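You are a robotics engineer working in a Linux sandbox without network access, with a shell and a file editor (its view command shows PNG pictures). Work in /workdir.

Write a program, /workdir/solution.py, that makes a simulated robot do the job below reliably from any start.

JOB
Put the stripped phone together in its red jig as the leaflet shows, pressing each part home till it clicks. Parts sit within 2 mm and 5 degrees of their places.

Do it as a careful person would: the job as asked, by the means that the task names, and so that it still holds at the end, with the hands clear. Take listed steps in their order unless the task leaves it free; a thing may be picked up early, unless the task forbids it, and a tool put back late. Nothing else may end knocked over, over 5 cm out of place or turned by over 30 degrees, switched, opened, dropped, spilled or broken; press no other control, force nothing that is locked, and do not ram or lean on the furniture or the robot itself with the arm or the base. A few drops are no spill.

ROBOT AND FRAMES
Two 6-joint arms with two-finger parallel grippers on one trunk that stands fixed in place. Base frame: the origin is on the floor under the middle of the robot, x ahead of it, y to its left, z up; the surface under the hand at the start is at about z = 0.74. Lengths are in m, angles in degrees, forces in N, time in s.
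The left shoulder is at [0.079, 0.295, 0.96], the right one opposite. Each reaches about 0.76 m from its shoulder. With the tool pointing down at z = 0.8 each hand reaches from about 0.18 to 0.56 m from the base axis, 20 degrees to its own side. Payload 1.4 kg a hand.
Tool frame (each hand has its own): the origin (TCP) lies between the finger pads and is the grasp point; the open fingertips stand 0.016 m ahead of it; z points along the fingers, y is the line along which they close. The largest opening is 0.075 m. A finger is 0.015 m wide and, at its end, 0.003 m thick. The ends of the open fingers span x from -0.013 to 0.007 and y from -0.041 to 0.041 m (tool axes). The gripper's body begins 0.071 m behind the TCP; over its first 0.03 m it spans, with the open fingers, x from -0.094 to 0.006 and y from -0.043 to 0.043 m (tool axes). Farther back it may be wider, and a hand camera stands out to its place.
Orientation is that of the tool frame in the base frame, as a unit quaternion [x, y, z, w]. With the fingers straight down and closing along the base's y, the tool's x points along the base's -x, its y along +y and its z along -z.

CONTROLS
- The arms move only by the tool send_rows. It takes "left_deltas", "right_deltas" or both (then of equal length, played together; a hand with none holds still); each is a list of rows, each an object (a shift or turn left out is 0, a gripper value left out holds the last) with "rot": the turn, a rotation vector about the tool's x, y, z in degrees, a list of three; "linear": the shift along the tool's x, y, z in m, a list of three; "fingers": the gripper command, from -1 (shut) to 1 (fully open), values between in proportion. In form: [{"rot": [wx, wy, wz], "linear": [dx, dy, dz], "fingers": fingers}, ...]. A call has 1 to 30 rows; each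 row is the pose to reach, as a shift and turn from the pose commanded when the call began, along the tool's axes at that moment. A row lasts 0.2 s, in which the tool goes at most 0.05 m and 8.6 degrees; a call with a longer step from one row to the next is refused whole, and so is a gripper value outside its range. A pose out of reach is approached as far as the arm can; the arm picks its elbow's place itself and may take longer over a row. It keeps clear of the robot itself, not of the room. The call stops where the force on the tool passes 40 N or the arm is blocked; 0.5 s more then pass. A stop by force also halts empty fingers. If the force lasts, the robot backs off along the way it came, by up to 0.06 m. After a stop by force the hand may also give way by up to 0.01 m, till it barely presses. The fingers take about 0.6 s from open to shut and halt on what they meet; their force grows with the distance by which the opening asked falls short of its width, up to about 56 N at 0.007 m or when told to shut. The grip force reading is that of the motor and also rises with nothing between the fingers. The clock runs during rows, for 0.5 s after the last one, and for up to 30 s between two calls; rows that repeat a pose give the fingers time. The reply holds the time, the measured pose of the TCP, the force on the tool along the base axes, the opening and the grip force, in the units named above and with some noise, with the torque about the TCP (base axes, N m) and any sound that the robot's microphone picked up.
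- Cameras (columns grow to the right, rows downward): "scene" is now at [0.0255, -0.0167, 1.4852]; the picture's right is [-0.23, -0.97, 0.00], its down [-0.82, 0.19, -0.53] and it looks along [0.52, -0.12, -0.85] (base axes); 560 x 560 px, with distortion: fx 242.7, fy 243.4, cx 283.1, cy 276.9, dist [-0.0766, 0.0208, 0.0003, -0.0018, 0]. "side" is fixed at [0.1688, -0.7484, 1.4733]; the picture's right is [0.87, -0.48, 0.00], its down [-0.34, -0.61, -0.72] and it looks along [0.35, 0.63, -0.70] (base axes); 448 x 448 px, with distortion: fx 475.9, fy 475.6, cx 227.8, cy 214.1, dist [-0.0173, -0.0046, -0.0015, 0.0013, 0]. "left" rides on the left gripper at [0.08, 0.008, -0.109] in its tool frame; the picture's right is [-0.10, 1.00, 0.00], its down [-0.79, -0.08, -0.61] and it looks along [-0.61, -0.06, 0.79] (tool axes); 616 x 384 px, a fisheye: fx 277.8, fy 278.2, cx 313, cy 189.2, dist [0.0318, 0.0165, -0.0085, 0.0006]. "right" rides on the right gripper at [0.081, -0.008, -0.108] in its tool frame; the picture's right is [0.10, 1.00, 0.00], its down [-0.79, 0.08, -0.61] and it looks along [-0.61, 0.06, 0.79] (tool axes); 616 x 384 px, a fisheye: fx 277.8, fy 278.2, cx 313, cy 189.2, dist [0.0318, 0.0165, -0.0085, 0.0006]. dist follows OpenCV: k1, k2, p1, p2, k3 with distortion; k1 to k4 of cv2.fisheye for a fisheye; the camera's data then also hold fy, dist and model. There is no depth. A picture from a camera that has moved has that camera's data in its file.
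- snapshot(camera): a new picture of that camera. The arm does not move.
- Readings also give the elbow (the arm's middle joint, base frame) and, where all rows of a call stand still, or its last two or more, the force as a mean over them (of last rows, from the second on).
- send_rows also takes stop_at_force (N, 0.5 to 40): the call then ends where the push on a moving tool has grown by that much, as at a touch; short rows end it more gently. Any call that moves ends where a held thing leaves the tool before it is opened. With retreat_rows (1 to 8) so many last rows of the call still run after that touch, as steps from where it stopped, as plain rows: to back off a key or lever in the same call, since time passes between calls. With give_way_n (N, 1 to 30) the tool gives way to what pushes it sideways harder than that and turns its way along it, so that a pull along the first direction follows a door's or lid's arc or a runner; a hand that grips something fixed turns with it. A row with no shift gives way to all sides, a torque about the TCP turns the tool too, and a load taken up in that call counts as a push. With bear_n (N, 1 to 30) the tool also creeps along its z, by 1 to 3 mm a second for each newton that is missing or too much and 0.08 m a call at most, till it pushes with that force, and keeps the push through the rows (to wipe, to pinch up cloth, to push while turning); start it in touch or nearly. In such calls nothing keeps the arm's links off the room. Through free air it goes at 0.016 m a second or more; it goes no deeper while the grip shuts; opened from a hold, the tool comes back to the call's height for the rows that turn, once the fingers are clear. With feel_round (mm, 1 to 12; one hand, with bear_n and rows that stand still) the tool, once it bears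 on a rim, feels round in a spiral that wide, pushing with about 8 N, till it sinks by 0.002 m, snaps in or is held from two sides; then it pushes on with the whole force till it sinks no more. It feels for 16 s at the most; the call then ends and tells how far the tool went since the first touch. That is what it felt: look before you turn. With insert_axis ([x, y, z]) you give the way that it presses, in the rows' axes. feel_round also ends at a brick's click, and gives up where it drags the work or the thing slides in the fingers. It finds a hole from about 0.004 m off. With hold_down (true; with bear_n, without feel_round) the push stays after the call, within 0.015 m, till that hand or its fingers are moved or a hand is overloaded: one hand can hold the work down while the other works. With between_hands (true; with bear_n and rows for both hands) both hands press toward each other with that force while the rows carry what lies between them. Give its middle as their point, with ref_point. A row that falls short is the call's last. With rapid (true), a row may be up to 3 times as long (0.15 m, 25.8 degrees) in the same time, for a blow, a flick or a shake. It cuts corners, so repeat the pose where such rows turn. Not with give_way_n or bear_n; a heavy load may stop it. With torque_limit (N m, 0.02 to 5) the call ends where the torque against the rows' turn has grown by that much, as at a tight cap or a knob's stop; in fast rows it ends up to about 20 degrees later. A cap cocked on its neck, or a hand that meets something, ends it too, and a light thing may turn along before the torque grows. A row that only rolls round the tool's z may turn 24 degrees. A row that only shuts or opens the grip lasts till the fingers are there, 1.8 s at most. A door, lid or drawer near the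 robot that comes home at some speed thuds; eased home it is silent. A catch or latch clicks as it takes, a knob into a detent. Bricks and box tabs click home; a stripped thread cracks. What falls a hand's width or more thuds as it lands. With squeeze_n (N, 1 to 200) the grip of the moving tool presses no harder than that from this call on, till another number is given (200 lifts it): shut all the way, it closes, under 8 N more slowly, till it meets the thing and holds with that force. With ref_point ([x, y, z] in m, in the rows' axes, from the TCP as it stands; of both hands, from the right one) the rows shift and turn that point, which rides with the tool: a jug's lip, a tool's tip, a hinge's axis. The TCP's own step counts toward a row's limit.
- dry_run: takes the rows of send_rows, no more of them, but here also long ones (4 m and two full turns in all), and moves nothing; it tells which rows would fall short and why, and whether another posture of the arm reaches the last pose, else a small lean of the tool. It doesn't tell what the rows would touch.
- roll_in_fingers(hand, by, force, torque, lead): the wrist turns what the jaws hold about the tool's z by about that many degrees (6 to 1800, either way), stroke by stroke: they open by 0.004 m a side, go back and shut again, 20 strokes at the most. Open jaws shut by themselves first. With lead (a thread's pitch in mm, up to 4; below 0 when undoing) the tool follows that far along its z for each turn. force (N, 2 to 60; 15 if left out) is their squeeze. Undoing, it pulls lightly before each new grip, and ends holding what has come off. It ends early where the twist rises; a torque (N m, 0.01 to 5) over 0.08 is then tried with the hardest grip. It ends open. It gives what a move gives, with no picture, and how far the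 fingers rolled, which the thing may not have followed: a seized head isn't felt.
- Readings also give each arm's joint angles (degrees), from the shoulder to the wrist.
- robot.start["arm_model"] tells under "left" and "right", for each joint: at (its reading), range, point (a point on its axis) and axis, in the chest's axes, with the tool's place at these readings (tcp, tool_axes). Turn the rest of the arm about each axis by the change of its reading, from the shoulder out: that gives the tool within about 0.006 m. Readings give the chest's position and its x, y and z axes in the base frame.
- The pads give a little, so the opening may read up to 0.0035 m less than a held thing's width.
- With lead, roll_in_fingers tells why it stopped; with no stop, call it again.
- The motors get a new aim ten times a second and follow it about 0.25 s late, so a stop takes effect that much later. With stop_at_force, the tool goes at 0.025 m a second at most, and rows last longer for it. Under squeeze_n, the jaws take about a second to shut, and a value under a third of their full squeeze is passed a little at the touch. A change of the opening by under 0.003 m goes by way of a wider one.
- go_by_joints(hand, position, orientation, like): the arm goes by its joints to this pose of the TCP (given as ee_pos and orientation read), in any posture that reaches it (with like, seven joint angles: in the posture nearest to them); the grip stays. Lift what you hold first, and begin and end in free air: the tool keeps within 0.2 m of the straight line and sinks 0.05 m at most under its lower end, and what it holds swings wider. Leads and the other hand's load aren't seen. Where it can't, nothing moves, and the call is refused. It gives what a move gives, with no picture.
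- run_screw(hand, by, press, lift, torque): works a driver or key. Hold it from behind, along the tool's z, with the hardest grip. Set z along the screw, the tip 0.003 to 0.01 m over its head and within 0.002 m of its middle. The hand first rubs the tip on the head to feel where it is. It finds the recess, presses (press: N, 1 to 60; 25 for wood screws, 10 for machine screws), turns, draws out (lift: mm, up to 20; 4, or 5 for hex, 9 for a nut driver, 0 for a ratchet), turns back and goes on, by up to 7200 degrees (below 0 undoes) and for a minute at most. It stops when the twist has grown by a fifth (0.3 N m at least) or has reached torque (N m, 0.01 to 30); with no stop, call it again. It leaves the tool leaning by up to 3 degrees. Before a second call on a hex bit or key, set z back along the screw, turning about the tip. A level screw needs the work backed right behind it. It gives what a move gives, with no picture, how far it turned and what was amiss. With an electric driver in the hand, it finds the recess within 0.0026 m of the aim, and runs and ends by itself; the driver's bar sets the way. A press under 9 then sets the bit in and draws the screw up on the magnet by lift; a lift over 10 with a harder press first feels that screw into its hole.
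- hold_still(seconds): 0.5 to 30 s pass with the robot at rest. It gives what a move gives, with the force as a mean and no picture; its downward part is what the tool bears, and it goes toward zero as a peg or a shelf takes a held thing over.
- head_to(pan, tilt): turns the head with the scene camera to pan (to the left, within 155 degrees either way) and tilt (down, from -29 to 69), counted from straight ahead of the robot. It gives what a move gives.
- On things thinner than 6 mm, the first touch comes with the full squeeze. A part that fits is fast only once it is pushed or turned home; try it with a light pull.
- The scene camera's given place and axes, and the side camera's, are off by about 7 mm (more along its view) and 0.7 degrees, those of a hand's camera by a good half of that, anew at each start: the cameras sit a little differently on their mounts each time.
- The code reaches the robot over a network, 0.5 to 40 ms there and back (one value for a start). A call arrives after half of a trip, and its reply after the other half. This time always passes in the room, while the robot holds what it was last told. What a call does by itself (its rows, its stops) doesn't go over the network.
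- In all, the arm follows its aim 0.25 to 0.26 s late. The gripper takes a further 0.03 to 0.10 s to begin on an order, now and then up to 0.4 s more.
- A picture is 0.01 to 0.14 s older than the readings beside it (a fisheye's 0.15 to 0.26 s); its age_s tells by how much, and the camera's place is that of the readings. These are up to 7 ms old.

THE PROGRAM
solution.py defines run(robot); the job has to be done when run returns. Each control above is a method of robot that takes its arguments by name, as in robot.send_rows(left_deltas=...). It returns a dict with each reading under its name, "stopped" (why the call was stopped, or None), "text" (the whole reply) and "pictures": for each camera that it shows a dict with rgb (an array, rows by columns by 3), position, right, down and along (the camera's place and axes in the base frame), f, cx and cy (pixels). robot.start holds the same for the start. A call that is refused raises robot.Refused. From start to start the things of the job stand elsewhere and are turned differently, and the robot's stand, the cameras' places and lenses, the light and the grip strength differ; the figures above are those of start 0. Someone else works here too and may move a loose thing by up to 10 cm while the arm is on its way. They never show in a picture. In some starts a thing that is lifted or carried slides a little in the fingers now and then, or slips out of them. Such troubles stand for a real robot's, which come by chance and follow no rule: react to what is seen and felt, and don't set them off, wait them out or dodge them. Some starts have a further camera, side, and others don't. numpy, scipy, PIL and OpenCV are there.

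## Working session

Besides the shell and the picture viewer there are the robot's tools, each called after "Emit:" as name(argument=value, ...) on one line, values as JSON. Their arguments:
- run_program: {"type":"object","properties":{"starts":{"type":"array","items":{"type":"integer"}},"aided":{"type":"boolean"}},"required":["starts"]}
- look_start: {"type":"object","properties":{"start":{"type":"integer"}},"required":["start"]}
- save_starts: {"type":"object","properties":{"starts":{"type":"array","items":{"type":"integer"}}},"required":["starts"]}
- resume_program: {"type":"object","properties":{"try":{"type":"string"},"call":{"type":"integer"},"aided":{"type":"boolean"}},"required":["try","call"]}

Start 0 reads:
clock: 0.0
left_ee_pos: [0.323, 0.229, 0.959]
left_orientation: [0.001, 1.0, 0.003, 0.004]
left_force: [-0.2, -0.1, -0.4]
left_moment: [0.02, 0.03, -0.03]
left_grip_width: 0.0751
left_grasp_force: 0.0
left_joint angles: [13.3, 9.3, 0.0, 99.3, 71.2, 90.5, 13.2]
left_elbow: [0.1186, 0.2848, 1.2211]
right_ee_pos: [0.2696, -0.0664, 1.0133]
right_orientation: [0.0, 1.0, 0.006, 0.012]
right_force: [0.7, 0.8, 0.0]
right_moment: [0.01, 0.0, -0.01]
right_grip_width: 0.0749
right_grasp_force: 0.1
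right_joint angles: [42.8, 15.2, 0.0, 79.4, 83.8, 90.4, 42.8]
right_elbow: [0.1241, -0.2402, 1.2162]
chest position: [-0.0, -0.0001, 0.9602]
chest axes: [[1.0, -0.0002, 0.0], [0.0002, 1.0, 0.0], [0.0, 0.0, 1.0]]
head pan, tilt: [-13.1, 57.9]
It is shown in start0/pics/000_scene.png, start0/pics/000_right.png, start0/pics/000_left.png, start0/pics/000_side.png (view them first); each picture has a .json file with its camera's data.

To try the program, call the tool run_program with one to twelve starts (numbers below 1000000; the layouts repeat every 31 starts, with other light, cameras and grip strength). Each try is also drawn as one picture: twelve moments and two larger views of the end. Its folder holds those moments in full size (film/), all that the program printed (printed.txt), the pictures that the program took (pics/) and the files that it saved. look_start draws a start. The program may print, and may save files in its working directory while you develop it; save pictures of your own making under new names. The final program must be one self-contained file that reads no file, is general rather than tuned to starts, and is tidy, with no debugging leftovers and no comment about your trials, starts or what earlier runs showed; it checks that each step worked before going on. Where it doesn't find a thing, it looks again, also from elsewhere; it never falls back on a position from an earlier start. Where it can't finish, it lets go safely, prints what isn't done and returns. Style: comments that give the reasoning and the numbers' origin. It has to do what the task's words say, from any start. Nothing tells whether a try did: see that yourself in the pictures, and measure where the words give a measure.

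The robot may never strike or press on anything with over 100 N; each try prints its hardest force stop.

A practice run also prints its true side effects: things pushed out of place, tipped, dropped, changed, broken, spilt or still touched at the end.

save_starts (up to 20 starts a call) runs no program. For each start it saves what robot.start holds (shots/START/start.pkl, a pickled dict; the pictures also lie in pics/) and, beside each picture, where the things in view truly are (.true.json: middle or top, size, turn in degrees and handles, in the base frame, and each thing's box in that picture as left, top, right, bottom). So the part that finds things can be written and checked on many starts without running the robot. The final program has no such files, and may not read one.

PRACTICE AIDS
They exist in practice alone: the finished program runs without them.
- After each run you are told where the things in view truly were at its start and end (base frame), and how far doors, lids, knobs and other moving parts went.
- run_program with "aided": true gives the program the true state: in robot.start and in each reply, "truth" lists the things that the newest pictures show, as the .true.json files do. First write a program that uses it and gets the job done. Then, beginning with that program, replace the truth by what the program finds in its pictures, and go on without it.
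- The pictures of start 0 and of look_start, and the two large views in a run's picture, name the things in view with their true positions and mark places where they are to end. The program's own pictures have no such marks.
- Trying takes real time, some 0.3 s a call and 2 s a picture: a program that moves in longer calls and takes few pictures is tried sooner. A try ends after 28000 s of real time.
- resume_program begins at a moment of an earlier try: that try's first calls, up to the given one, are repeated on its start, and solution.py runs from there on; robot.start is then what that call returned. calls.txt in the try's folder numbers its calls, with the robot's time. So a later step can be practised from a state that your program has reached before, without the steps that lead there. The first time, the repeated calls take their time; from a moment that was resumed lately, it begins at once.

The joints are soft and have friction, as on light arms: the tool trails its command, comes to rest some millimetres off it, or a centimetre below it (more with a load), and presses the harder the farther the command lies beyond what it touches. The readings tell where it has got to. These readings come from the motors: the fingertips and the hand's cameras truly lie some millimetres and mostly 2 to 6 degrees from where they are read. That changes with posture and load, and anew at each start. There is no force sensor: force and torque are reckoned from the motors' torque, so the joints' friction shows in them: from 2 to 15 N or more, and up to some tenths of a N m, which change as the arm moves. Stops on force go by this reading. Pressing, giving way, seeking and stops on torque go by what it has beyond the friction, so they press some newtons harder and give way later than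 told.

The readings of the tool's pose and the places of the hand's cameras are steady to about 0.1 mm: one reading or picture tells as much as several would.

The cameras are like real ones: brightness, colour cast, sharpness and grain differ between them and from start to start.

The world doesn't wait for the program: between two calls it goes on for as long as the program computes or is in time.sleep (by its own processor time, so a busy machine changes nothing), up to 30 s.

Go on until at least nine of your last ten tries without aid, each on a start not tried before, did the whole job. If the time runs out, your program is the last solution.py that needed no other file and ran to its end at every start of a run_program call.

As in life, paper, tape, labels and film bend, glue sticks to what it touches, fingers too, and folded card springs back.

```bash
cd /workdir; ls -laR . | head -60; for f in start0/pics/*.json; do echo $f; cat $f; echo; done; nproc; free -g
```

```text
.:
total 16
drwxr-xr-x  4 agent agent 4096 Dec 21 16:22 .
drwxr-xr-x 22 root  root  4096 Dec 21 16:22 ..
drwxr-xr-x  2 agent agent 4096 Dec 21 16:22 pics
drwxr-xr-x  3 agent agent 4096 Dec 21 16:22 start0

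./pics:
total 8
drwxr-xr-x 2 agent agent 4096 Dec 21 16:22 .
drwxr-xr-x 4 agent agent 4096 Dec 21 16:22 ..

./start0:
total 12
drwxr-xr-x 3 agent agent 4096 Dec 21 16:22 .
drwxr-xr-x 4 agent agent 4096 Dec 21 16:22 ..
drwxr-xr-x 2 agent agent 4096 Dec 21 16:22 pics

./start0/pics:
total 1292
drwxr-xr-x 2 agent agent   4096 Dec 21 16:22 .
drwxr-xr-x 3 agent agent   4096 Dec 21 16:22 ..
-rw-r--r-- 1 agent agent    274 Jan  1  1970 000_left.json
-rw-r--r-- 1 agent agent 315682 Jan  1  1970 000_left.png
-rw-r--r-- 1 agent agent    275 Jan  1  1970 000_right.json
-rw-r--r-- 1 agent agent 293408 Jan  1  1970 000_right.png
-rw-r--r-- 1 agent agent    276 Jan  1  1970 000_scene.json
-rw-r--r-- 1 agent agent 391522 Jan  1  1970 000_scene.png
-rw-r--r-- 1 agent agent    279 Jan  1  1970 000_side.json
-rw-r--r-- 1 agent agent 290551 Jan  1  1970 000_side.png
start0/pics/000_left.json
{"position": [0.2422, 0.237, 1.0679], "right": [0.0966, 0.9953, 0.0084], "down": [0.7821, -0.0811, 0.6178], "along": [0.6156, -0.0531, -0.7863], "f": 277.8, "cx": 313.0, "cy": 189.2, "fy": 278.2, "dist": [0.0318, 0.0165, -0.0085, 0.0006], "model": "fisheye", "age_s": 0.194}
start0/pics/000_right.json
{"position": [0.1851, -0.0755, 1.1198], "right": [-0.1008, 0.9948, 0.0104], "down": [0.7712, 0.0715, 0.6325], "along": [0.6286, 0.0718, -0.7745], "f": 277.8, "cx": 313.0, "cy": 189.2, "fy": 278.2, "dist": [0.0318, 0.0165, -0.0085, 0.0006], "model": "fisheye", "age_s": 0.236}
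start0/pics/000_scene.json
{"position": [0.0255, -0.0167, 1.4852], "right": [-0.2275, -0.9738, 0.0], "down": [-0.8246, 0.1926, -0.532], "along": [0.518, -0.121, -0.8468], "f": 242.7, "cx": 283.1, "cy": 276.9, "fy": 243.4, "dist": [-0.0766, 0.0208, 0.0003, -0.0018, 0], "model": "radial", "age_s": 0.028}
start0/pics/000_side.json
{"position": [0.1688, -0.7484, 1.4733], "right": [0.8746, -0.4848, 0.0], "down": [-0.3381, -0.6099, -0.7167], "along": [0.3475, 0.6269, -0.6974], "f": 475.9, "cx": 227.8, "cy": 214.1, "fy": 475.6, "dist": [-0.0173, -0.0046, -0.0015, 0.0013, 0], "model": "radial", "age_s": 0.101}
2
               total        used        free      shared  buff/cache   available
Mem:               3           0           3           0           0           3
Swap:              0           0           0
```

View /workdir/start0/pics/000_scene.png

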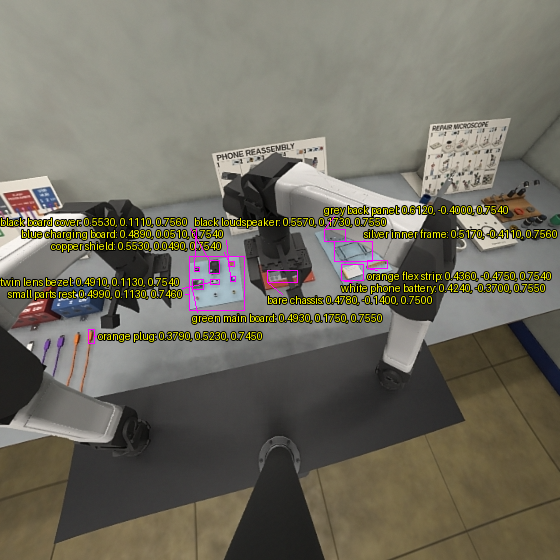

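View /workdir/start0/pics/000_right.png

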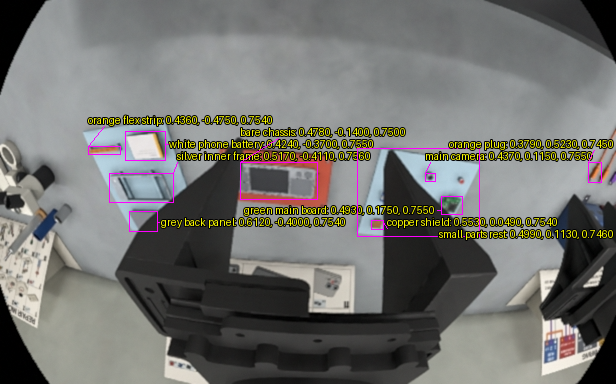

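View /workdir/start0/pics/000_left.png

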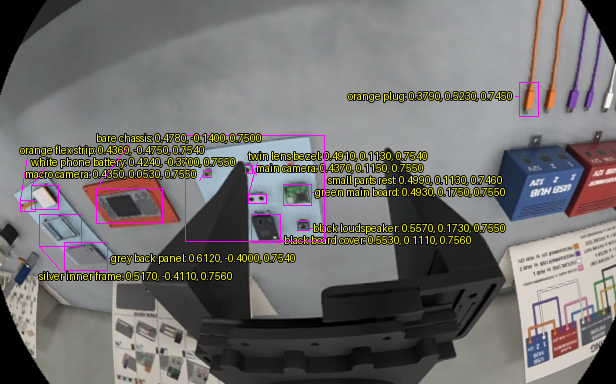

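View /workdir/start0/pics/000_side.png

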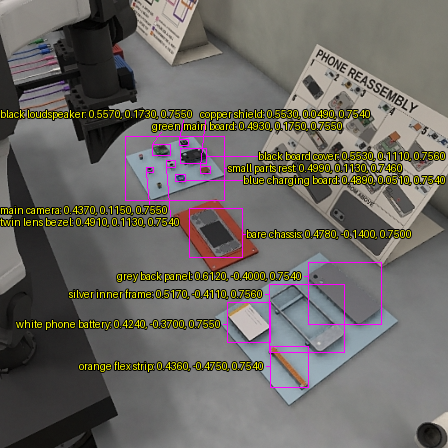

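Emit:
save_starts(starts=[0,1,2,3,4,5,6,7,8,9,10,11,12,13,14,15,16,17,18,19])

```text
shots/0: start.pkl, pics/000_scene.true.json, pics/000_right.true.json, pics/000_left.true.json, pics/000_side.true.json
shots/1: start.pkl, pics/000_scene.true.json, pics/000_right.true.json, pics/000_left.true.json, pics/000_side.true.json
shots/2: start.pkl, pics/000_scene.true.json, pics/000_right.true.json, pics/000_left.true.json, pics/000_side.true.json
shots/3: start.pkl, pics/000_scene.true.json, pics/000_right.true.json, pics/000_left.true.json, pics/000_side.true.json
shots/4: start.pkl, pics/000_scene.true.json, pics/000_right.true.json, pics/000_left.true.json, pics/000_side.true.json
shots/5: start.pkl, pics/000_scene.true.json, pics/000_right.true.json, pics/000_left.true.json, pics/000_side.true.json
shots/6: start.pkl, pics/000_scene.true.json, pics/000_right.true.json, pics/000_left.true.json, pics/000_side.true.json
shots/7: start.pkl, pics/000_scene.true.json, pics/000_right.true.json, pics/000_left.true.json, pics/000_side.true.json
shots/8: start.pkl, pics/000_scene.true.json, pics/000_right.true.json, pics/000_left.true.json, pics/000_side.true.json
shots/9: start.pkl, pics/000_scene.true.json, pics/000_right.true.json, pics/000_left.true.json, pics/000_side.true.json
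shots/10: start.pkl, pics/000_scene.true.json, pics/000_right.true.json, pics/000_left.true.json, pics/000_side.true.json
shots/11: start.pkl, pics/000_scene.true.json, pics/000_right.true.json, pics/000_left.true.json, pics/000_side.true.json
shots/12: start.pkl, pics/000_scene.true.json, pics/000_right.true.json, pics/000_left.true.json, pics/000_side.true.json
shots/13: start.pkl, pics/000_scene.true.json, pics/000_right.true.json, pics/000_left.true.json, pics/000_side.true.json
shots/14: start.pkl, pics/000_scene.true.json, pics/000_right.true.json, pics/000_left.true.json, pics/000_side.true.json
shots/15: start.pkl, pics/000_scene.true.json, pics/000_right.true.json, pics/000_left.true.json, pics/000_side.true.json
shots/16: start.pkl, pics/000_scene.true.json, pics/000_right.true.json, pics/000_left.true.json, pics/000_side.true.json
shots/17: start.pkl, pics/000_scene.true.json, pics/000_right.true.json, pics/000_left.true.json, pics/000_side.true.json
shots/18: start.pkl, pics/000_scene.true.json, pics/000_right.true.json, pics/000_left.true.json, pics/000_side.true.json
shots/19: start.pkl, pics/000_scene.true.json, pics/000_right.true.json, pics/000_left.true.json, pics/000_side.true.json
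```

```bash
cd /workdir; ls -la shots/0 shots/0/pics; cat shots/0/pics/000_side.true.json; echo; python3 -c "
import pickle
d=pickle.load(open('shots/0/start.pkl','rb'))
for k,v in d.items():
    if k=='pictures':
        for c,p in v.items(): print(c,{a:(b if a!='rgb' else b.shape) for a,b in p.items()})
    else: print(k,repr(v))
"; python3 -V; pip list 2>/dev/null
```

```text
shots/0:
total 2912
drwxr-xr-x  3 agent agent    4096 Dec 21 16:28 .
drwxr-xr-x 22 agent agent    4096 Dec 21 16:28 ..
drwxr-xr-x  2 agent agent    4096 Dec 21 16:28 pics
-rw-r--r--  1 agent agent 2967710 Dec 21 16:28 start.pkl

shots/0/pics:
total 1268
drwxr-xr-x 2 agent agent   4096 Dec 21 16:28 .
drwxr-xr-x 3 agent agent   4096 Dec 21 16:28 ..
-rw-r--r-- 1 agent agent    274 Jan  1  1970 000_left.json
-rw-r--r-- 1 agent agent 299664 Jan  1  1970 000_left.png
-rw-r--r-- 1 agent agent   2614 Jan  1  1970 000_left.true.json
-rw-r--r-- 1 agent agent    275 Jan  1  1970 000_right.json
-rw-r--r-- 1 agent agent 284597 Jan  1  1970 000_right.png
-rw-r--r-- 1 agent agent   2535 Jan  1  1970 000_right.true.json
-rw-r--r-- 1 agent agent    276 Jan  1  1970 000_scene.json
-rw-r--r-- 1 agent agent 385075 Jan  1  1970 000_scene.png
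-rw-r--r-- 1 agent agent   2621 Jan  1  1970 000_scene.true.json
-rw-r--r-- 1 agent agent    279 Jan  1  1970 000_side.json
-rw-r--r-- 1 agent agent 275003 Jan  1  1970 000_side.png
-rw-r--r-- 1 agent agent   2623 Jan  1  1970 000_side.true.json
{"time_s": 0.0, "things": [{"name": "main camera", "centre": [0.437, 0.115, 0.755], "size": [0.012, 0.012, 0.005], "yaw": -92.0, "tilt": 0, "foot_top_z": [0.753, 0.758], "box": [146, 167, 153, 172]}, {"name": "macro camera", "centre": [0.435, 0.053, 0.755], "size": [0.009, 0.009, 0.005], "yaw": -92.0, "tilt": 0, "foot_top_z": [0.753, 0.758]}, {"name": "green main board", "centre": [0.493, 0.175, 0.755], "size": [0.036, 0.034, 0.003], "yaw": -92.0, "tilt": 0, "foot_top_z": [0.753, 0.756], "box": [152, 144, 170, 155]}, {"name": "copper shield", "centre": [0.553, 0.049, 0.754], "size": [0.018, 0.02, 0.002], "yaw": -92.0, "tilt": 0, "foot_top_z": [0.753, 0.755], "box": [200, 166, 210, 173]}, {"name": "blue charging board", "centre": [0.489, 0.051, 0.754], "size": [0.018, 0.019, 0.003], "yaw": -92.0, "tilt": 0, "foot_top_z": [0.753, 0.756], "box": [175, 174, 185, 181]}, {"name": "black loudspeaker", "centre": [0.557, 0.173, 0.755], "size": [0.018, 0.017, 0.004], "yaw": -92.0, "tilt": 0, "foot_top_z": [0.753, 0.757], "box": [179, 139, 188, 145]}, {"name": "white phone battery", "centre": [0.424, -0.37, 0.755], "size": [0.066, 0.048, 0.004], "yaw": -83.0, "tilt": 0, "foot_top_z": [0.753, 0.757], "box": [227, 302, 270, 342]}, {"name": "orange flex strip", "centre": [0.436, -0.475, 0.754], "size": [0.083, 0.009, 0.002], "yaw": -83.0, "tilt": 0, "foot_top_z": [0.753, 0.755], "box": [270, 346, 308, 387]}, {"name": "black board cover", "centre": [0.553, 0.111, 0.756], "size": [0.037, 0.055, 0.006], "yaw": -92.0, "tilt": 0, "foot_top_z": [0.753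, 0.759], "box": [180, 148, 206, 163]}, {"name": "silver inner frame", "centre": [0.517, -0.411, 0.756], "size": [0.136, 0.062, 0.007], "yaw": -83.0, "tilt": 0, "foot_top_z": [0.753, 0.759], "box": [269, 284, 344, 352]}, {"name": "grey back panel", "centre": [0.612, -0.4, 0.754], "size": [0.136, 0.062, 0.002], "yaw": -83.0, "tilt": 0, "foot_top_z": [0.753, 0.755], "box": [308, 262, 381, 324]}, {"name": "twin lens bezel", "centre": [0.491, 0.113, 0.754], "size": [0.03, 0.015, 0.002], "yaw": -92.0, "tilt": 0, "foot_top_z": [0.753, 0.755], "box": [166, 160, 175, 167]}, {"name": "small parts rest", "centre": [0.499, 0.113, 0.746], "size": [0.184, 0.19, 0.013], "yaw": -92.0, "tilt": 0, "foot_top_z": [0.74, 0.753], "box": [125, 136, 224, 200]}, {"name": "bare chassis", "centre": [0.478, -0.14, 0.75], "size": [0.136, 0.062, 0.004], "yaw": -90.0, "tilt": 0, "foot_top_z": [0.748, 0.752], "box": [189, 208, 242, 257]}, {"name": "orange plug", "centre": [0.379, 0.523, 0.745], "size": [0.011, 0.011, 0.046], "yaw": -90.0, "tilt": 90, "foot_top_z": [0.74, 0.751]}]}
stopped None
text 'clock: 0.0\nleft_ee_pos: [0.323, 0.229, 0.959]\nleft_orientation: [0.001, 1.0, 0.003, 0.004]\nleft_force: [-0.2, -0.1, -0.4]\nleft_moment: [0.02, 0.03, -0.03]\nleft_grip_width: 0.0751\nleft_grasp_force: 0.0\nleft_joint angles: [13.3, 9.3, 0.0, 99.3, 71.2, 90.5, 13.2]\nleft_elbow: [0.1186, 0.2848, 1.2211]\nright_ee_pos: [0.2696, -0.0664, 1.0133]\nright_orientation: [0.0, 1.0, 0.006, 0.012]\nright_force: [0.7, 0.8, 0.0]\nright_moment: [0.01, 0.0, -0.01]\nright_grip_width: 0.0749\nright_grasp_force: 0.1\nright_joint angles: [42.8, 15.2, 0.0, 79.4, 83.8, 90.4, 42.8]\nright_elbow: [0.1241, -0.2402, 1.2162]\nchest position: [-0.0, -0.0001, 0.9602]\nchest axes: [[1.0, -0.0002, 0.0], [0.0002, 1.0, 0.0], [0.0, 0.0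, 1.0]]\nhead pan, tilt: [-13.1, 57.9]'
clock 0.0
left_ee_pos [0.323, 0.229, 0.959]
left_orientation [0.001, 1.0, 0.003, 0.004]
left_force [-0.2, -0.1, -0.4]
left_moment [0.02, 0.03, -0.03]
left_grip_width 0.0751
left_grasp_force 0.0
left_joint angles [13.3, 9.3, 0.0, 99.3, 71.2, 90.5, 13.2]
left_elbow [0.1186, 0.2848, 1.2211]
right_ee_pos [0.2696, -0.0664, 1.0133]
right_orientation [0.0, 1.0, 0.006, 0.012]
right_force [0.7, 0.8, 0.0]
right_moment [0.01, 0.0, -0.01]
right_grip_width 0.0749
right_grasp_force 0.1
right_joint angles [42.8, 15.2, 0.0, 79.4, 83.8, 90.4, 42.8]
right_elbow [0.1241, -0.2402, 1.2162]
chest position [-0.0, -0.0001, 0.9602]
chest axes [[1.0, -0.0002, 0.0], [0.0002, 1.0, 0.0], [0.0, 0.0, 1.0]]
head pan, tilt [-13.1, 57.9]
scene {'position': array([ 0.0255, -0.0167,  1.4852]), 'right': array([-0.2275, -0.9738,  0.    ]), 'down': array([-0.8246,  0.1926, -0.532 ]), 'along': array([ 0.518 , -0.121 , -0.8468]), 'f': 242.7, 'cx': 283.1, 'cy': 276.9, 'fy': 243.4, 'dist': array([-0.0766,  0.0208,  0.0003, -0.0018,  0.    ]), 'model': 'radial', 'age_s': 0.028, 'rgb': (560, 560, 3)}
right {'position': array([ 0.1851, -0.0755,  1.1198]), 'right': array([-0.1008,  0.9948,  0.0104]), 'down': array([0.7712, 0.0715, 0.6325]), 'along': array([ 0.6286,  0.0718, -0.7745]), 'f': 277.8, 'cx': 313.0, 'cy': 189.2, 'fy': 278.2, 'dist': array([ 0.0318,  0.0165, -0.0085,  0.0006]), 'model': 'fisheye', 'age_s': 0.236, 'rgb': (384, 616, 3)}
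left {'position': array([0.2422, 0.237 , 1.0679]), 'right': array([0.0966, 0.9953, 0.0084]), 'down': array([ 0.7821, -0.0811,  0.6178]), 'along': array([ 0.6156, -0.0531, -0.7863]), 'f': 277.8, 'cx': 313.0, 'cy': 189.2, 'fy': 278.2, 'dist': array([ 0.0318,  0.0165, -0.0085,  0.0006]), 'model': 'fisheye', 'age_s': 0.194, 'rgb': (384, 616, 3)}
side {'position': array([ 0.1688, -0.7484,  1.4733]), 'right': array([ 0.8746, -0.4848,  0.    ]), 'down': array([-0.3381, -0.6099, -0.7167]), 'along': array([ 0.3475,  0.6269, -0.6974]), 'f': 475.9, 'cx': 227.8, 'cy': 214.1, 'fy': 475.6, 'dist': array([-0.0173, -0.0046, -0.0015,  0.0013,  0.    ]), 'model': 'radial', 'age_s': 0.101, 'rgb': (448, 448, 3)}
arm_model {'left': {'at': [13.26, 9.27, 0.0, 99.25, 71.18, 90.48, 13.19], 'range': [[-148.0, 173.0], [-88.0, 118.0], [0.0, 0.0], [2.0, 175.0], [-88.0, 88.0], [2.0, 178.0], [-118.0, 118.0]], 'point': [[0.06, 0.3, -0.0409], [0.0795, 0.2954, 0.0], [0.0795, 0.2954, 0.0], [0.1209, 0.2856, 0.2606], [0.3655, 0.228, 0.2396], [0.4043, 0.2188, 0.1658], [0.3661, 0.2281, 0.1303]], 'axis': [[0.0, 0.0, -1.0], [0.2294, 0.9733, 0.0], [0.0, 0.0, 0.0], [0.2294, 0.9733, 0.0], [0.2294, 0.9733, 0.0], [0.9733, -0.2294, 0.0051], [-0.0069, -0.0069, 1.0]], 'slides': [False, False, False, False, False, False, False], 'tcp': [0.3231, 0.2291, -0.001], 'tool_axes': [[-1.0, 0.0013, -0.0069], [0.0012, 1.0, 0.0069], [0.0069, 0.0069, -1.0]]}, 'right': {'at': [42.85, 15.24, 0.0, 79.45, 83.83, 90.41, 42.8], 'range': [[-148.0, 173.0], [-88.0, 118.0], [0.0, 0.0], [2.0, 175.0], [-88.0, 88.0], [2.0, 178.0], [-118.0, 118.0]], 'point': [[0.06, -0.3, -0.0409], [0.0746, -0.2864, 0.0], [0.0746, -0.2864, 0.0], [0.1255, -0.2392, 0.2547], [0.3081, -0.0698, 0.2945], [0.3385, -0.0417, 0.2215], [0.3104, -0.0681, 0.1852]], 'axis': [[0.0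, 0.0, 1.0], [-0.6801, 0.7331, 0.0], [0.0, 0.0, 0.0], [-0.6801, 0.7331, 0.0], [-0.6801, 0.7331, 0.0], [-0.7329, -0.6798, -0.0258], [0.0237, 0.0123, -0.9996]], 'slides': [False, False, False, False, False, False, False], 'tcp': [0.2695, -0.0665, 0.0532], 'tool_axes': [[-0.9997, -0.0005, -0.0237], [-0.0008, 0.9999, 0.0123], [0.0237, 0.0123, -0.9996]]}}
Python 3.13.15
```

Emit:
save_starts(starts=[20,21,22,23,24,25,26,27,28,29,30])

```text
shots/20: start.pkl, pics/000_scene.true.json, pics/000_right.true.json, pics/000_left.true.json, pics/000_side.true.json
shots/21: start.pkl, pics/000_scene.true.json, pics/000_right.true.json, pics/000_left.true.json, pics/000_side.true.json
shots/22: start.pkl, pics/000_scene.true.json, pics/000_right.true.json, pics/000_left.true.json, pics/000_side.true.json
shots/23: start.pkl, pics/000_scene.true.json, pics/000_right.true.json, pics/000_left.true.json, pics/000_side.true.json
shots/24: start.pkl, pics/000_scene.true.json, pics/000_right.true.json, pics/000_left.true.json, pics/000_side.true.json
shots/25: start.pkl, pics/000_scene.true.json, pics/000_right.true.json, pics/000_left.true.json, pics/000_side.true.json
shots/26: start.pkl, pics/000_scene.true.json, pics/000_right.true.json, pics/000_left.true.json, pics/000_side.true.json
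shots/27: start.pkl, pics/000_scene.true.json, pics/000_right.true.json, pics/000_left.true.json, pics/000_side.true.json
shots/28: start.pkl, pics/000_scene.true.json, pics/000_right.true.json, pics/000_left.true.json, pics/000_side.true.json
shots/29: start.pkl, pics/000_scene.true.json, pics/000_right.true.json, pics/000_left.true.json, pics/000_side.true.json
shots/30: start.pkl, pics/000_scene.true.json, pics/000_right.true.json, pics/000_left.true.json, pics/000_side.true.json
```

```bash
cd /workdir; cat > tr.py <<'E'
import json,glob,sys
for s in range(31):
    T={}
    for f in glob.glob(f'shots/{s}/pics/*.true.json'):
        for t in json.load(open(f))['things']: T[t['name']]=t
    print('---',s)
    if s<3:
        for k,t in sorted(T.items()): print(f"{k:24s}",t['centre'],t['size'],t['yaw'],t['foot_top_z'])
    else:
        for k in ['bare chassis','small parts rest','silver inner frame','grey back panel','white phone battery','orange flex strip']:
            if k in T:
                t=T[k];print(f"{k[:10]}",t['centre'],t['yaw'],end=' | ')
        print(len(T), [k for k in T if k not in ['main camera','macro camera','green main board','copper shield','blue charging board','black loudspeaker','white phone battery','orange flex strip','black board cover','silver inner frame','grey back panel','twin lens bezel','small parts rest','bare chassis']])
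E
python3 tr.py; python3 -c "
import cv2,numpy,scipy;print(cv2.__version__,numpy.__version__,scipy.__version__)"; python3 -c "import torch" ; which gcc g++ cc
python3 - <<'E'
from PIL import Image
im=Image.open('/workdir/shots/0/pics/000_side.png').resize((1344,1344),Image.LANCZOS);im.save('/tmp/a.png')
E
```

```text
--- 0
bare chassis             [0.478, -0.14, 0.75] [0.136, 0.062, 0.004] -90.0 [0.748, 0.752]
black board cover        [0.553, 0.111, 0.756] [0.037, 0.055, 0.006] -92.0 [0.753, 0.759]
black loudspeaker        [0.557, 0.173, 0.755] [0.018, 0.017, 0.004] -92.0 [0.753, 0.757]
blue charging board      [0.489, 0.051, 0.754] [0.018, 0.019, 0.003] -92.0 [0.753, 0.756]
copper shield            [0.553, 0.049, 0.754] [0.018, 0.02, 0.002] -92.0 [0.753, 0.755]
green main board         [0.493, 0.175, 0.755] [0.036, 0.034, 0.003] -92.0 [0.753, 0.756]
grey back panel          [0.612, -0.4, 0.754] [0.136, 0.062, 0.002] -83.0 [0.753, 0.755]
macro camera             [0.435, 0.053, 0.755] [0.009, 0.009, 0.005] -92.0 [0.753, 0.758]
main camera              [0.437, 0.115, 0.755] [0.012, 0.012, 0.005] -92.0 [0.753, 0.758]
orange flex strip        [0.436, -0.475, 0.754] [0.083, 0.009, 0.002] -83.0 [0.753, 0.755]
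orange plug              [0.379, 0.523, 0.745] [0.011, 0.011, 0.046] -90.0 [0.74, 0.751]
silver inner frame       [0.517, -0.411, 0.756] [0.136, 0.062, 0.007] -83.0 [0.753, 0.759]
small parts rest         [0.499, 0.113, 0.746] [0.184, 0.19, 0.013] -92.0 [0.74, 0.753]
twin lens bezel          [0.491, 0.113, 0.754] [0.03, 0.015, 0.002] -92.0 [0.753, 0.755]
white phone battery      [0.424, -0.37, 0.755] [0.066, 0.048, 0.004] -83.0 [0.753, 0.757]
--- 1
bare chassis             [0.478, -0.09, 0.75] [0.136, 0.062, 0.004] -90.0 [0.748, 0.752]
black board cover        [0.48, 0.153, 0.756] [0.037, 0.055, 0.006] -111.0 [0.753, 0.759]
black loudspeaker        [0.505, 0.21, 0.755] [0.018, 0.017, 0.004] -111.0 [0.753, 0.757]
blue charging board      [0.4, 0.117, 0.754] [0.018, 0.019, 0.003] -111.0 [0.753, 0.756]
copper shield            [0.46, 0.094, 0.754] [0.018, 0.02, 0.002] -111.0 [0.753, 0.755]
green main board         [0.445, 0.233, 0.755] [0.036, 0.034, 0.003] -111.0 [0.753, 0.756]
grey back panel          [0.562, -0.333, 0.754] [0.136, 0.062, 0.002] -102.0 [0.753, 0.755]
macro camera             [0.35, 0.137, 0.755] [0.009, 0.009, 0.005] -111.0 [0.753, 0.758]
main camera              [0.372, 0.195, 0.755] [0.012, 0.012, 0.005] -111.0 [0.753, 0.758]
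orange flex strip        [0.371, -0.349, 0.754] [0.083, 0.009, 0.002] -102.0 [0.753, 0.755]
orange plug              [0.379, 0.573, 0.745] [0.011, 0.011, 0.046] -90.0 [0.74, 0.751]
silver inner frame       [0.468, -0.314, 0.756] [0.136, 0.062, 0.007] -102.0 [0.753, 0.759]
small parts rest         [0.43, 0.172, 0.746] [0.184, 0.19, 0.013] -111.0 [0.74, 0.753]
twin lens bezel          [0.423, 0.175, 0.754] [0.03, 0.015, 0.002] -111.0 [0.753, 0.755]
vibration motor          [0.395, 0.253, 0.755] [0.01, 0.01, 0.003] -111.0 [0.753, 0.756]
white phone battery      [0.393, -0.245, 0.755] [0.066, 0.048, 0.004] -102.0 [0.753, 0.757]
--- 2
black board cover        [0.588, 0.113, 0.756] [0.037, 0.055, 0.006] -57.0 [0.753, 0.759]
black loudspeaker        [0.556, 0.166, 0.755] [0.018, 0.017, 0.004] -57.0 [0.753, 0.757]
blue charging board      [0.569, 0.027, 0.754] [0.018, 0.019, 0.003] -57.0 [0.753, 0.756]
copper shield            [0.623, 0.061, 0.754] [0.018, 0.02, 0.002] -57.0 [0.753, 0.755]
green main board         [0.502, 0.132, 0.755] [0.036, 0.034, 0.003] -57.0 [0.753, 0.756]
grey back panel          [0.586, -0.515, 0.754] [0.136, 0.062, 0.002] -111.0 [0.753, 0.755]
large parts rest         [0.501, -0.482, 0.746] [0.204, 0.262, 0.013] -111.0 [0.74, 0.753]
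macro camera             [0.524, -0.002, 0.755] [0.009, 0.009, 0.005] -57.0 [0.753, 0.758]
main camera              [0.49, 0.05, 0.755] [0.012, 0.012, 0.005] -57.0 [0.753, 0.758]
orange flex strip        [0.395, -0.499, 0.754] [0.083, 0.009, 0.002] -111.0 [0.753, 0.755]
orange plug              [0.429, 0.473, 0.745] [0.011, 0.011, 0.046] -90.0 [0.74, 0.751]
silver inner frame       [0.497, -0.481, 0.756] [0.136, 0.062, 0.007] -111.0 [0.753, 0.759]
small parts rest         [0.543, 0.084, 0.746] [0.184, 0.19, 0.013] -57.0 [0.74, 0.753]
twin lens bezel          [0.536, 0.079, 0.754] [0.03, 0.015, 0.002] -57.0 [0.753, 0.755]
vibration motor          [0.457, 0.102, 0.755] [0.01, 0.01, 0.003] -57.0 [0.753, 0.756]
white phone battery      [0.434, -0.4, 0.755] [0.066, 0.048, 0.004] -111.0 [0.753, 0.757]
--- 3
bare chass [0.478, -0.09, 0.75] -90.0 | small part [0.517, 0.194, 0.746] -120.0 | silver inn [0.513, -0.345, 0.756] -100.0 | grey back  [0.607, -0.361, 0.754] -100.0 | white phon [0.435, -0.279, 0.755] -100.0 | orange fle [0.417, -0.383, 0.754] -100.0 | 13 []
--- 4
bare chass [0.478, -0.14, 0.75] -90.0 | small part [0.46, 0.102, 0.746] -60.0 | silver inn [0.408, -0.393, 0.756] -81.0 | grey back  [0.503, -0.379, 0.754] -81.0 | white phon [0.313, -0.355, 0.755] -81.0 | orange fle [0.329, -0.46, 0.754] -81.0 | 16 ['vibration motor', 'large parts rest', 'orange plug']
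--- 5
small part [0.531, 0.186, 0.746] -126.0 | silver inn [0.47, -0.363, 0.756] -77.0 | grey back  [0.563, -0.342, 0.754] -77.0 | white phon [0.372, -0.331, 0.755] -77.0 | orange fle [0.395, -0.434, 0.754] -77.0 | 16 ['vibration motor', 'large parts rest', 'microscope head']
--- 6
bare chass [0.478, -0.09, 0.75] -90.0 | small part [0.53, 0.151, 0.746] -77.0 | silver inn [0.502, -0.336, 0.756] -98.0 | grey back  [0.597, -0.35, 0.754] -98.0 | white phon [0.423, -0.271, 0.755] -98.0 | orange fle [0.407, -0.376, 0.754] -98.0 | 14 ['large parts rest']
--- 7
bare chass [0.528, -0.14, 0.75] -90.0 | small part [0.526, 0.135, 0.746] -94.0 | silver inn [0.462, -0.403, 0.756] -85.0 | grey back  [0.558, -0.395, 0.754] -85.0 | white phon [0.37, -0.358, 0.755] -85.0 | orange fle [0.379, -0.464, 0.754] -85.0 | 13 []
--- 8
bare chass [0.478, -0.14, 0.75] -90.0 | small part [0.513, 0.112, 0.746] -89.0 | silver inn [0.479, -0.392, 0.756] -64.0 | grey back  [0.566, -0.35, 0.754] -64.0 | white phon [0.377, -0.384, 0.755] -64.0 | orange fle [0.424, -0.479, 0.754] -64.0 | 16 ['vibration motor', 'orange plug']
--- 9
bare chass [0.478, -0.24, 0.75] -90.0 | small part [0.493, -0.013, 0.746] -79.0 | silver inn [0.482, -0.493, 0.756] -114.0 | grey back  [0.569, -0.532, 0.754] -114.0 | white phon [0.422, -0.41, 0.755] -114.0 | orange fle [0.379, -0.507, 0.754] -114.0 | 16 ['vibration motor', 'large parts rest']
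--- 10
bare chass [0.478, -0.14, 0.75] -90.0 | small part [0.429, 0.089, 0.746] -94.0 | silver inn [0.464, -0.393, 0.756] -77.0 | grey back  [0.558, -0.371, 0.754] -77.0 | white phon [0.367, -0.362, 0.755] -77.0 | orange fle [0.391, -0.465, 0.754] -77.0 | 16 ['vibration motor', 'large parts rest']
--- 11
bare chass [0.478, -0.14, 0.75] -90.0 | small part [0.459, 0.148, 0.746] -108.0 | silver inn [0.481, -0.388, 0.756] -92.0 | grey back  [0.577, -0.392, 0.754] -92.0 | white phon [0.395, -0.332, 0.755] -92.0 | orange fle [0.391, -0.438, 0.754] -92.0 | 16 ['vibration motor', 'orange plug']
--- 12
bare chass [0.478, -0.14, 0.75] -90.0 | small part [0.519, 0.09, 0.746] -119.0 | silver inn [0.521, -0.42, 0.756] -123.0 | grey back  [0.601, -0.473, 0.754] -123.0 | white phon [0.477, -0.328, 0.755] -123.0 | orange fle [0.418, -0.417, 0.754] -123.0 | 14 ['orange plug']
--- 13
small part [0.468, 0.174, 0.746] -55.0 | silver inn [0.491, -0.357, 0.756] -68.0 | grey back  [0.58, -0.321, 0.754] -68.0 | white phon [0.39, -0.341, 0.755] -68.0 | orange fle [0.43, -0.44, 0.754] -68.0 | 16 ['vibration motor', 'large parts rest', 'orange plug', 'microscope head']
--- 14
bare chass [0.578, -0.14, 0.75] -90.0 | small part [0.505, 0.07, 0.746] -74.0 | silver inn [0.574, -0.394, 0.756] -116.0 | grey back  [0.66, -0.437, 0.754] -116.0 | white phon [0.519, -0.308, 0.755] -116.0 | orange fle [0.471, -0.403, 0.754] -116.0 | 15 ['vibration motor', 'large parts rest']
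--- 15
bare chass [0.478, -0.19, 0.75] -90.0 | small part [0.503, 0.061, 0.746] -124.0 | silver inn [0.529, -0.464, 0.756] -64.0 | grey back  [0.615, -0.422, 0.754] -64.0 | white phon [0.427, -0.456, 0.755] -64.0 | orange fle [0.474, -0.551, 0.754] -64.0 | 16 ['vibration motor', 'large parts rest']
--- 16
bare chass [0.478, -0.04, 0.75] -90.0 | small part [0.519, 0.207, 0.746] -96.0 | silver inn [0.476, -0.302, 0.756] -63.0 | grey back  [0.562, -0.259, 0.754] -63.0 | white phon [0.374, -0.295, 0.755] -63.0 | orange fle [0.422, -0.39, 0.754] -63.0 | 16 ['vibration motor', 'large parts rest']
--- 17
bare chass [0.578, -0.14, 0.75] -90.0 | small part [0.517, 0.07, 0.746] -69.0 | silver inn [0.554, -0.375, 0.756] -112.0 | grey back  [0.642, -0.412, 0.754] -112.0 | white phon [0.492, -0.294, 0.755] -112.0 | orange fle [0.452, -0.392, 0.754] -112.0 | 13 []
--- 18
small part [0.438, 0.155, 0.746] -103.0 | silver inn [0.553, -0.342, 0.756] -85.0 | grey back  [0.649, -0.333, 0.754] -85.0 | white phon [0.461, -0.298, 0.755] -85.0 | orange fle [0.47, -0.403, 0.754] -85.0 | 16 ['vibration motor', 'large parts rest', 'microscope head']
--- 19
bare chass [0.478, -0.14, 0.75] -90.0 | small part [0.454, 0.098, 0.746] -59.0 | silver inn [0.551, -0.38, 0.756] -81.0 | grey back  [0.646, -0.364, 0.754] -81.0 | white phon [0.456, -0.343, 0.755] -81.0 | orange fle [0.473, -0.448, 0.754] -81.0 | 16 ['vibration motor', 'orange plug']
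--- 20
bare chass [0.528, -0.14, 0.75] -90.0 | small part [0.496, 0.133, 0.746] -112.0 | silver inn [0.601, -0.351, 0.756] -88.0 | grey back  [0.697, -0.348, 0.754] -88.0 | white phon [0.512, -0.301, 0.755] -88.0 | orange fle [0.515, -0.407, 0.754] -88.0 | 16 ['vibration motor', 'large parts rest']
--- 21
small part [0.467, 0.185, 0.746] -88.0 | silver inn [0.493, -0.368, 0.756] -77.0 | grey back  [0.587, -0.346, 0.754] -77.0 | white phon [0.396, -0.337, 0.755] -77.0 | orange fle [0.42, -0.44, 0.754] -77.0 | 16 ['vibration motor', 'large parts rest', 'microscope head']
--- 22
bare chass [0.478, -0.14, 0.75] -90.0 | small part [0.498, 0.105, 0.746] -86.0 | silver inn [0.507, -0.374, 0.756] -105.0 | grey back  [0.599, -0.4, 0.754] -105.0 | white phon [0.435, -0.301, 0.755] -105.0 | orange fle [0.407, -0.403, 0.754] -105.0 | 16 ['vibration motor', 'large parts rest']
--- 23
bare chass [0.478, -0.14, 0.75] -90.0 | small part [0.472, 0.148, 0.746] -125.0 | silver inn [0.414, -0.396, 0.756] -79.0 | grey back  [0.508, -0.377, 0.754] -79.0 | white phon [0.317, -0.362, 0.755] -79.0 | orange fle [0.338, -0.466, 0.754] -79.0 | 16 ['vibration motor', 'large parts rest']
--- 24
bare chass [0.478, -0.19, 0.75] -90.0 | small part [0.433, 0.093, 0.746] -78.0 | silver inn [0.469, -0.447, 0.756] -93.0 | grey back  [0.565, -0.452, 0.754] -93.0 | white phon [0.384, -0.391, 0.755] -93.0 | orange fle [0.379, -0.497, 0.754] -93.0 | 14 ['orange plug']
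--- 25
small part [0.519, 0.086, 0.746] -60.0 | silver inn [0.661, -0.401, 0.756] -99.0 | grey back  [0.756, -0.415, 0.754] -99.0 | white phon [0.582, -0.336, 0.755] -99.0 | orange fle [0.566, -0.441, 0.754] -99.0 | 13 ['large parts rest']
--- 26
bare chass [0.528, -0.09, 0.75] -90.0 | small part [0.501, 0.141, 0.746] -82.0 | silver inn [0.479, -0.37, 0.756] -111.0 | grey back  [0.568, -0.405, 0.754] -111.0 | white phon [0.416, -0.29, 0.755] -111.0 | orange fle [0.377, -0.388, 0.754] -111.0 | 16 ['vibration motor', 'large parts rest']
--- 27
bare chass [0.478, -0.19, 0.75] -90.0 | small part [0.532, 0.067, 0.746] -103.0 | silver inn [0.489, -0.421, 0.756] -107.0 | grey back  [0.581, -0.449, 0.754] -107.0 | white phon [0.421, -0.345, 0.755] -107.0 | orange fle [0.389, -0.446, 0.754] -107.0 | 15 ['orange plug']
--- 28
bare chass [0.478, -0.14, 0.75] -90.0 | small part [0.414, 0.135, 0.746] -83.0 | silver inn [0.511, -0.43, 0.756] -67.0 | grey back  [0.6, -0.392, 0.754] -67.0 | white phon [0.41, -0.416, 0.755] -67.0 | orange fle [0.451, -0.514, 0.754] -67.0 | 16 ['vibration motor', 'orange plug']
--- 29
bare chass [0.478, -0.14, 0.75] -90.0 | small part [0.44, 0.109, 0.746] -112.0 | silver inn [0.423, -0.358, 0.756] -91.0 | grey back  [0.519, -0.359, 0.754] -91.0 | white phon [0.336, -0.305, 0.755] -91.0 | orange fle [0.335, -0.411, 0.754] -91.0 | 16 ['vibration motor', 'large parts rest']
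--- 30
bare chass [0.478, -0.14, 0.75] -90.0 | small part [0.579, 0.125, 0.746] -110.0 | silver inn [0.433, -0.423, 0.756] -64.0 | grey back  [0.52, -0.382, 0.754] -64.0 | white phon [0.331, -0.415, 0.755] -64.0 | orange fle [0.377, -0.51, 0.754] -64.0 | 14 ['orange plug']
4.12.0 2.3.5 1.16.1Traceback (most recent call last):
  File "<string>", line 1, in <module>
    import torch
ModuleNotFoundError: No module named 'torch'
which: no gcc in (/usr/local/sbin:/usr/local/bin:/usr/sbin:/usr/bin:/sbin:/bin)
which: no g++ in (/usr/local/sbin:/usr/local/bin:/usr/sbin:/usr/bin:/sbin:/bin)
which: no cc in (/usr/local/sbin:/usr/local/bin:/usr/sbin:/usr/bin:/sbin:/bin)
```

View /tmp/a.png

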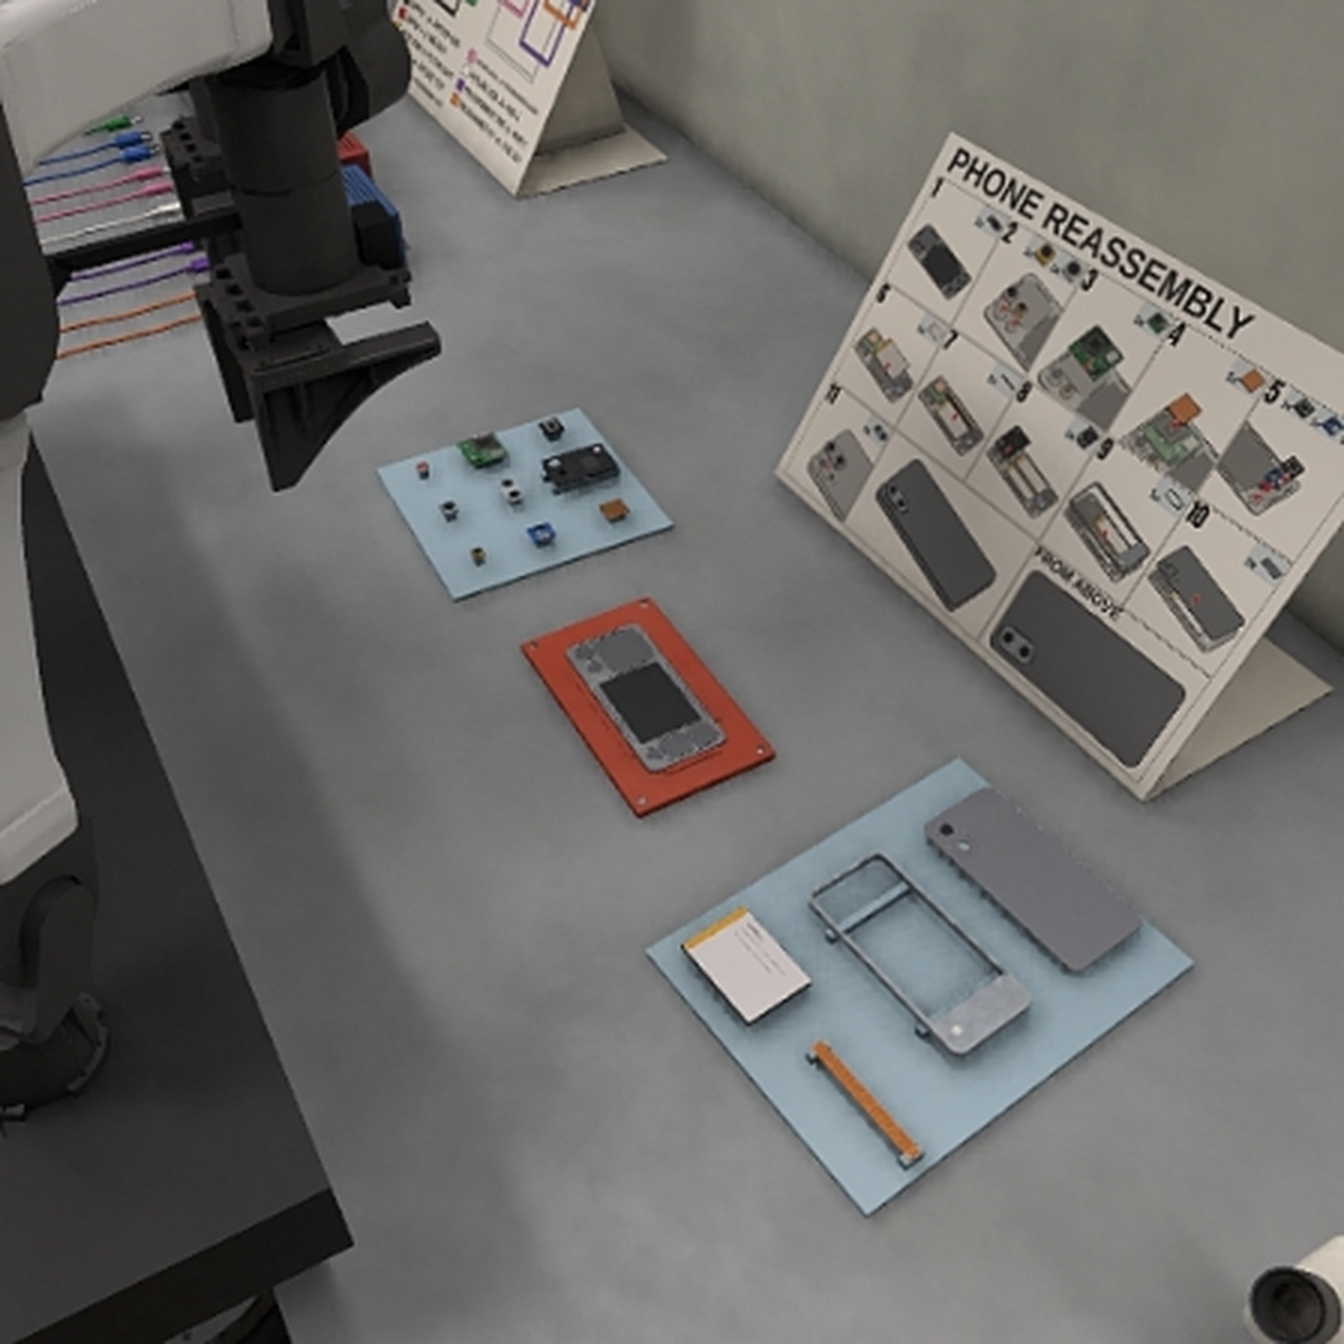

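Emit:
look_start(start=4)

```text
clock: 0.0
left_ee_pos: [0.2802, 0.1833, 1.0064]
left_orientation: [0.002, 1.0, 0.003, 0.002]
left_force: [-0.2, 0.1, 0.2]
left_moment: [-0.01, 0.0, -0.02]
left_grip_width: 0.075
left_grasp_force: 0.0
left_joint angles: [24.1, 3.7, 0.0, 94.7, 81.5, 90.3, 23.9]
left_elbow: [0.0946, 0.2861, 1.2239]
right_ee_pos: [0.268, -0.0548, 0.9599]
right_orientation: [-0.002, 1.0, -0.001, 0.004]
right_force: [0.7, 0.4, -0.3]
right_moment: [0.0, 0.01, 0.01]
right_grip_width: 0.075
right_grasp_force: 0.0
right_joint angles: [44.4, 17.3, 0.0, 89.1, 73.3, 90.4, 44.2]
right_elbow: [0.1327, -0.2297, 1.2117]
chest position: [-0.0, 0.0001, 0.9602]
chest axes: [[1.0, 0.0, 0.0], [0.0, 1.0, 0.0], [0.0, 0.0, 1.0]]
head pan, tilt: [-18.5, 60.3]
pictures: runs/003_start4/pics/000_scene.png, runs/003_start4/pics/000_right.png, runs/003_start4/pics/000_left.png, runs/003_start4/pics/000_side.png
```

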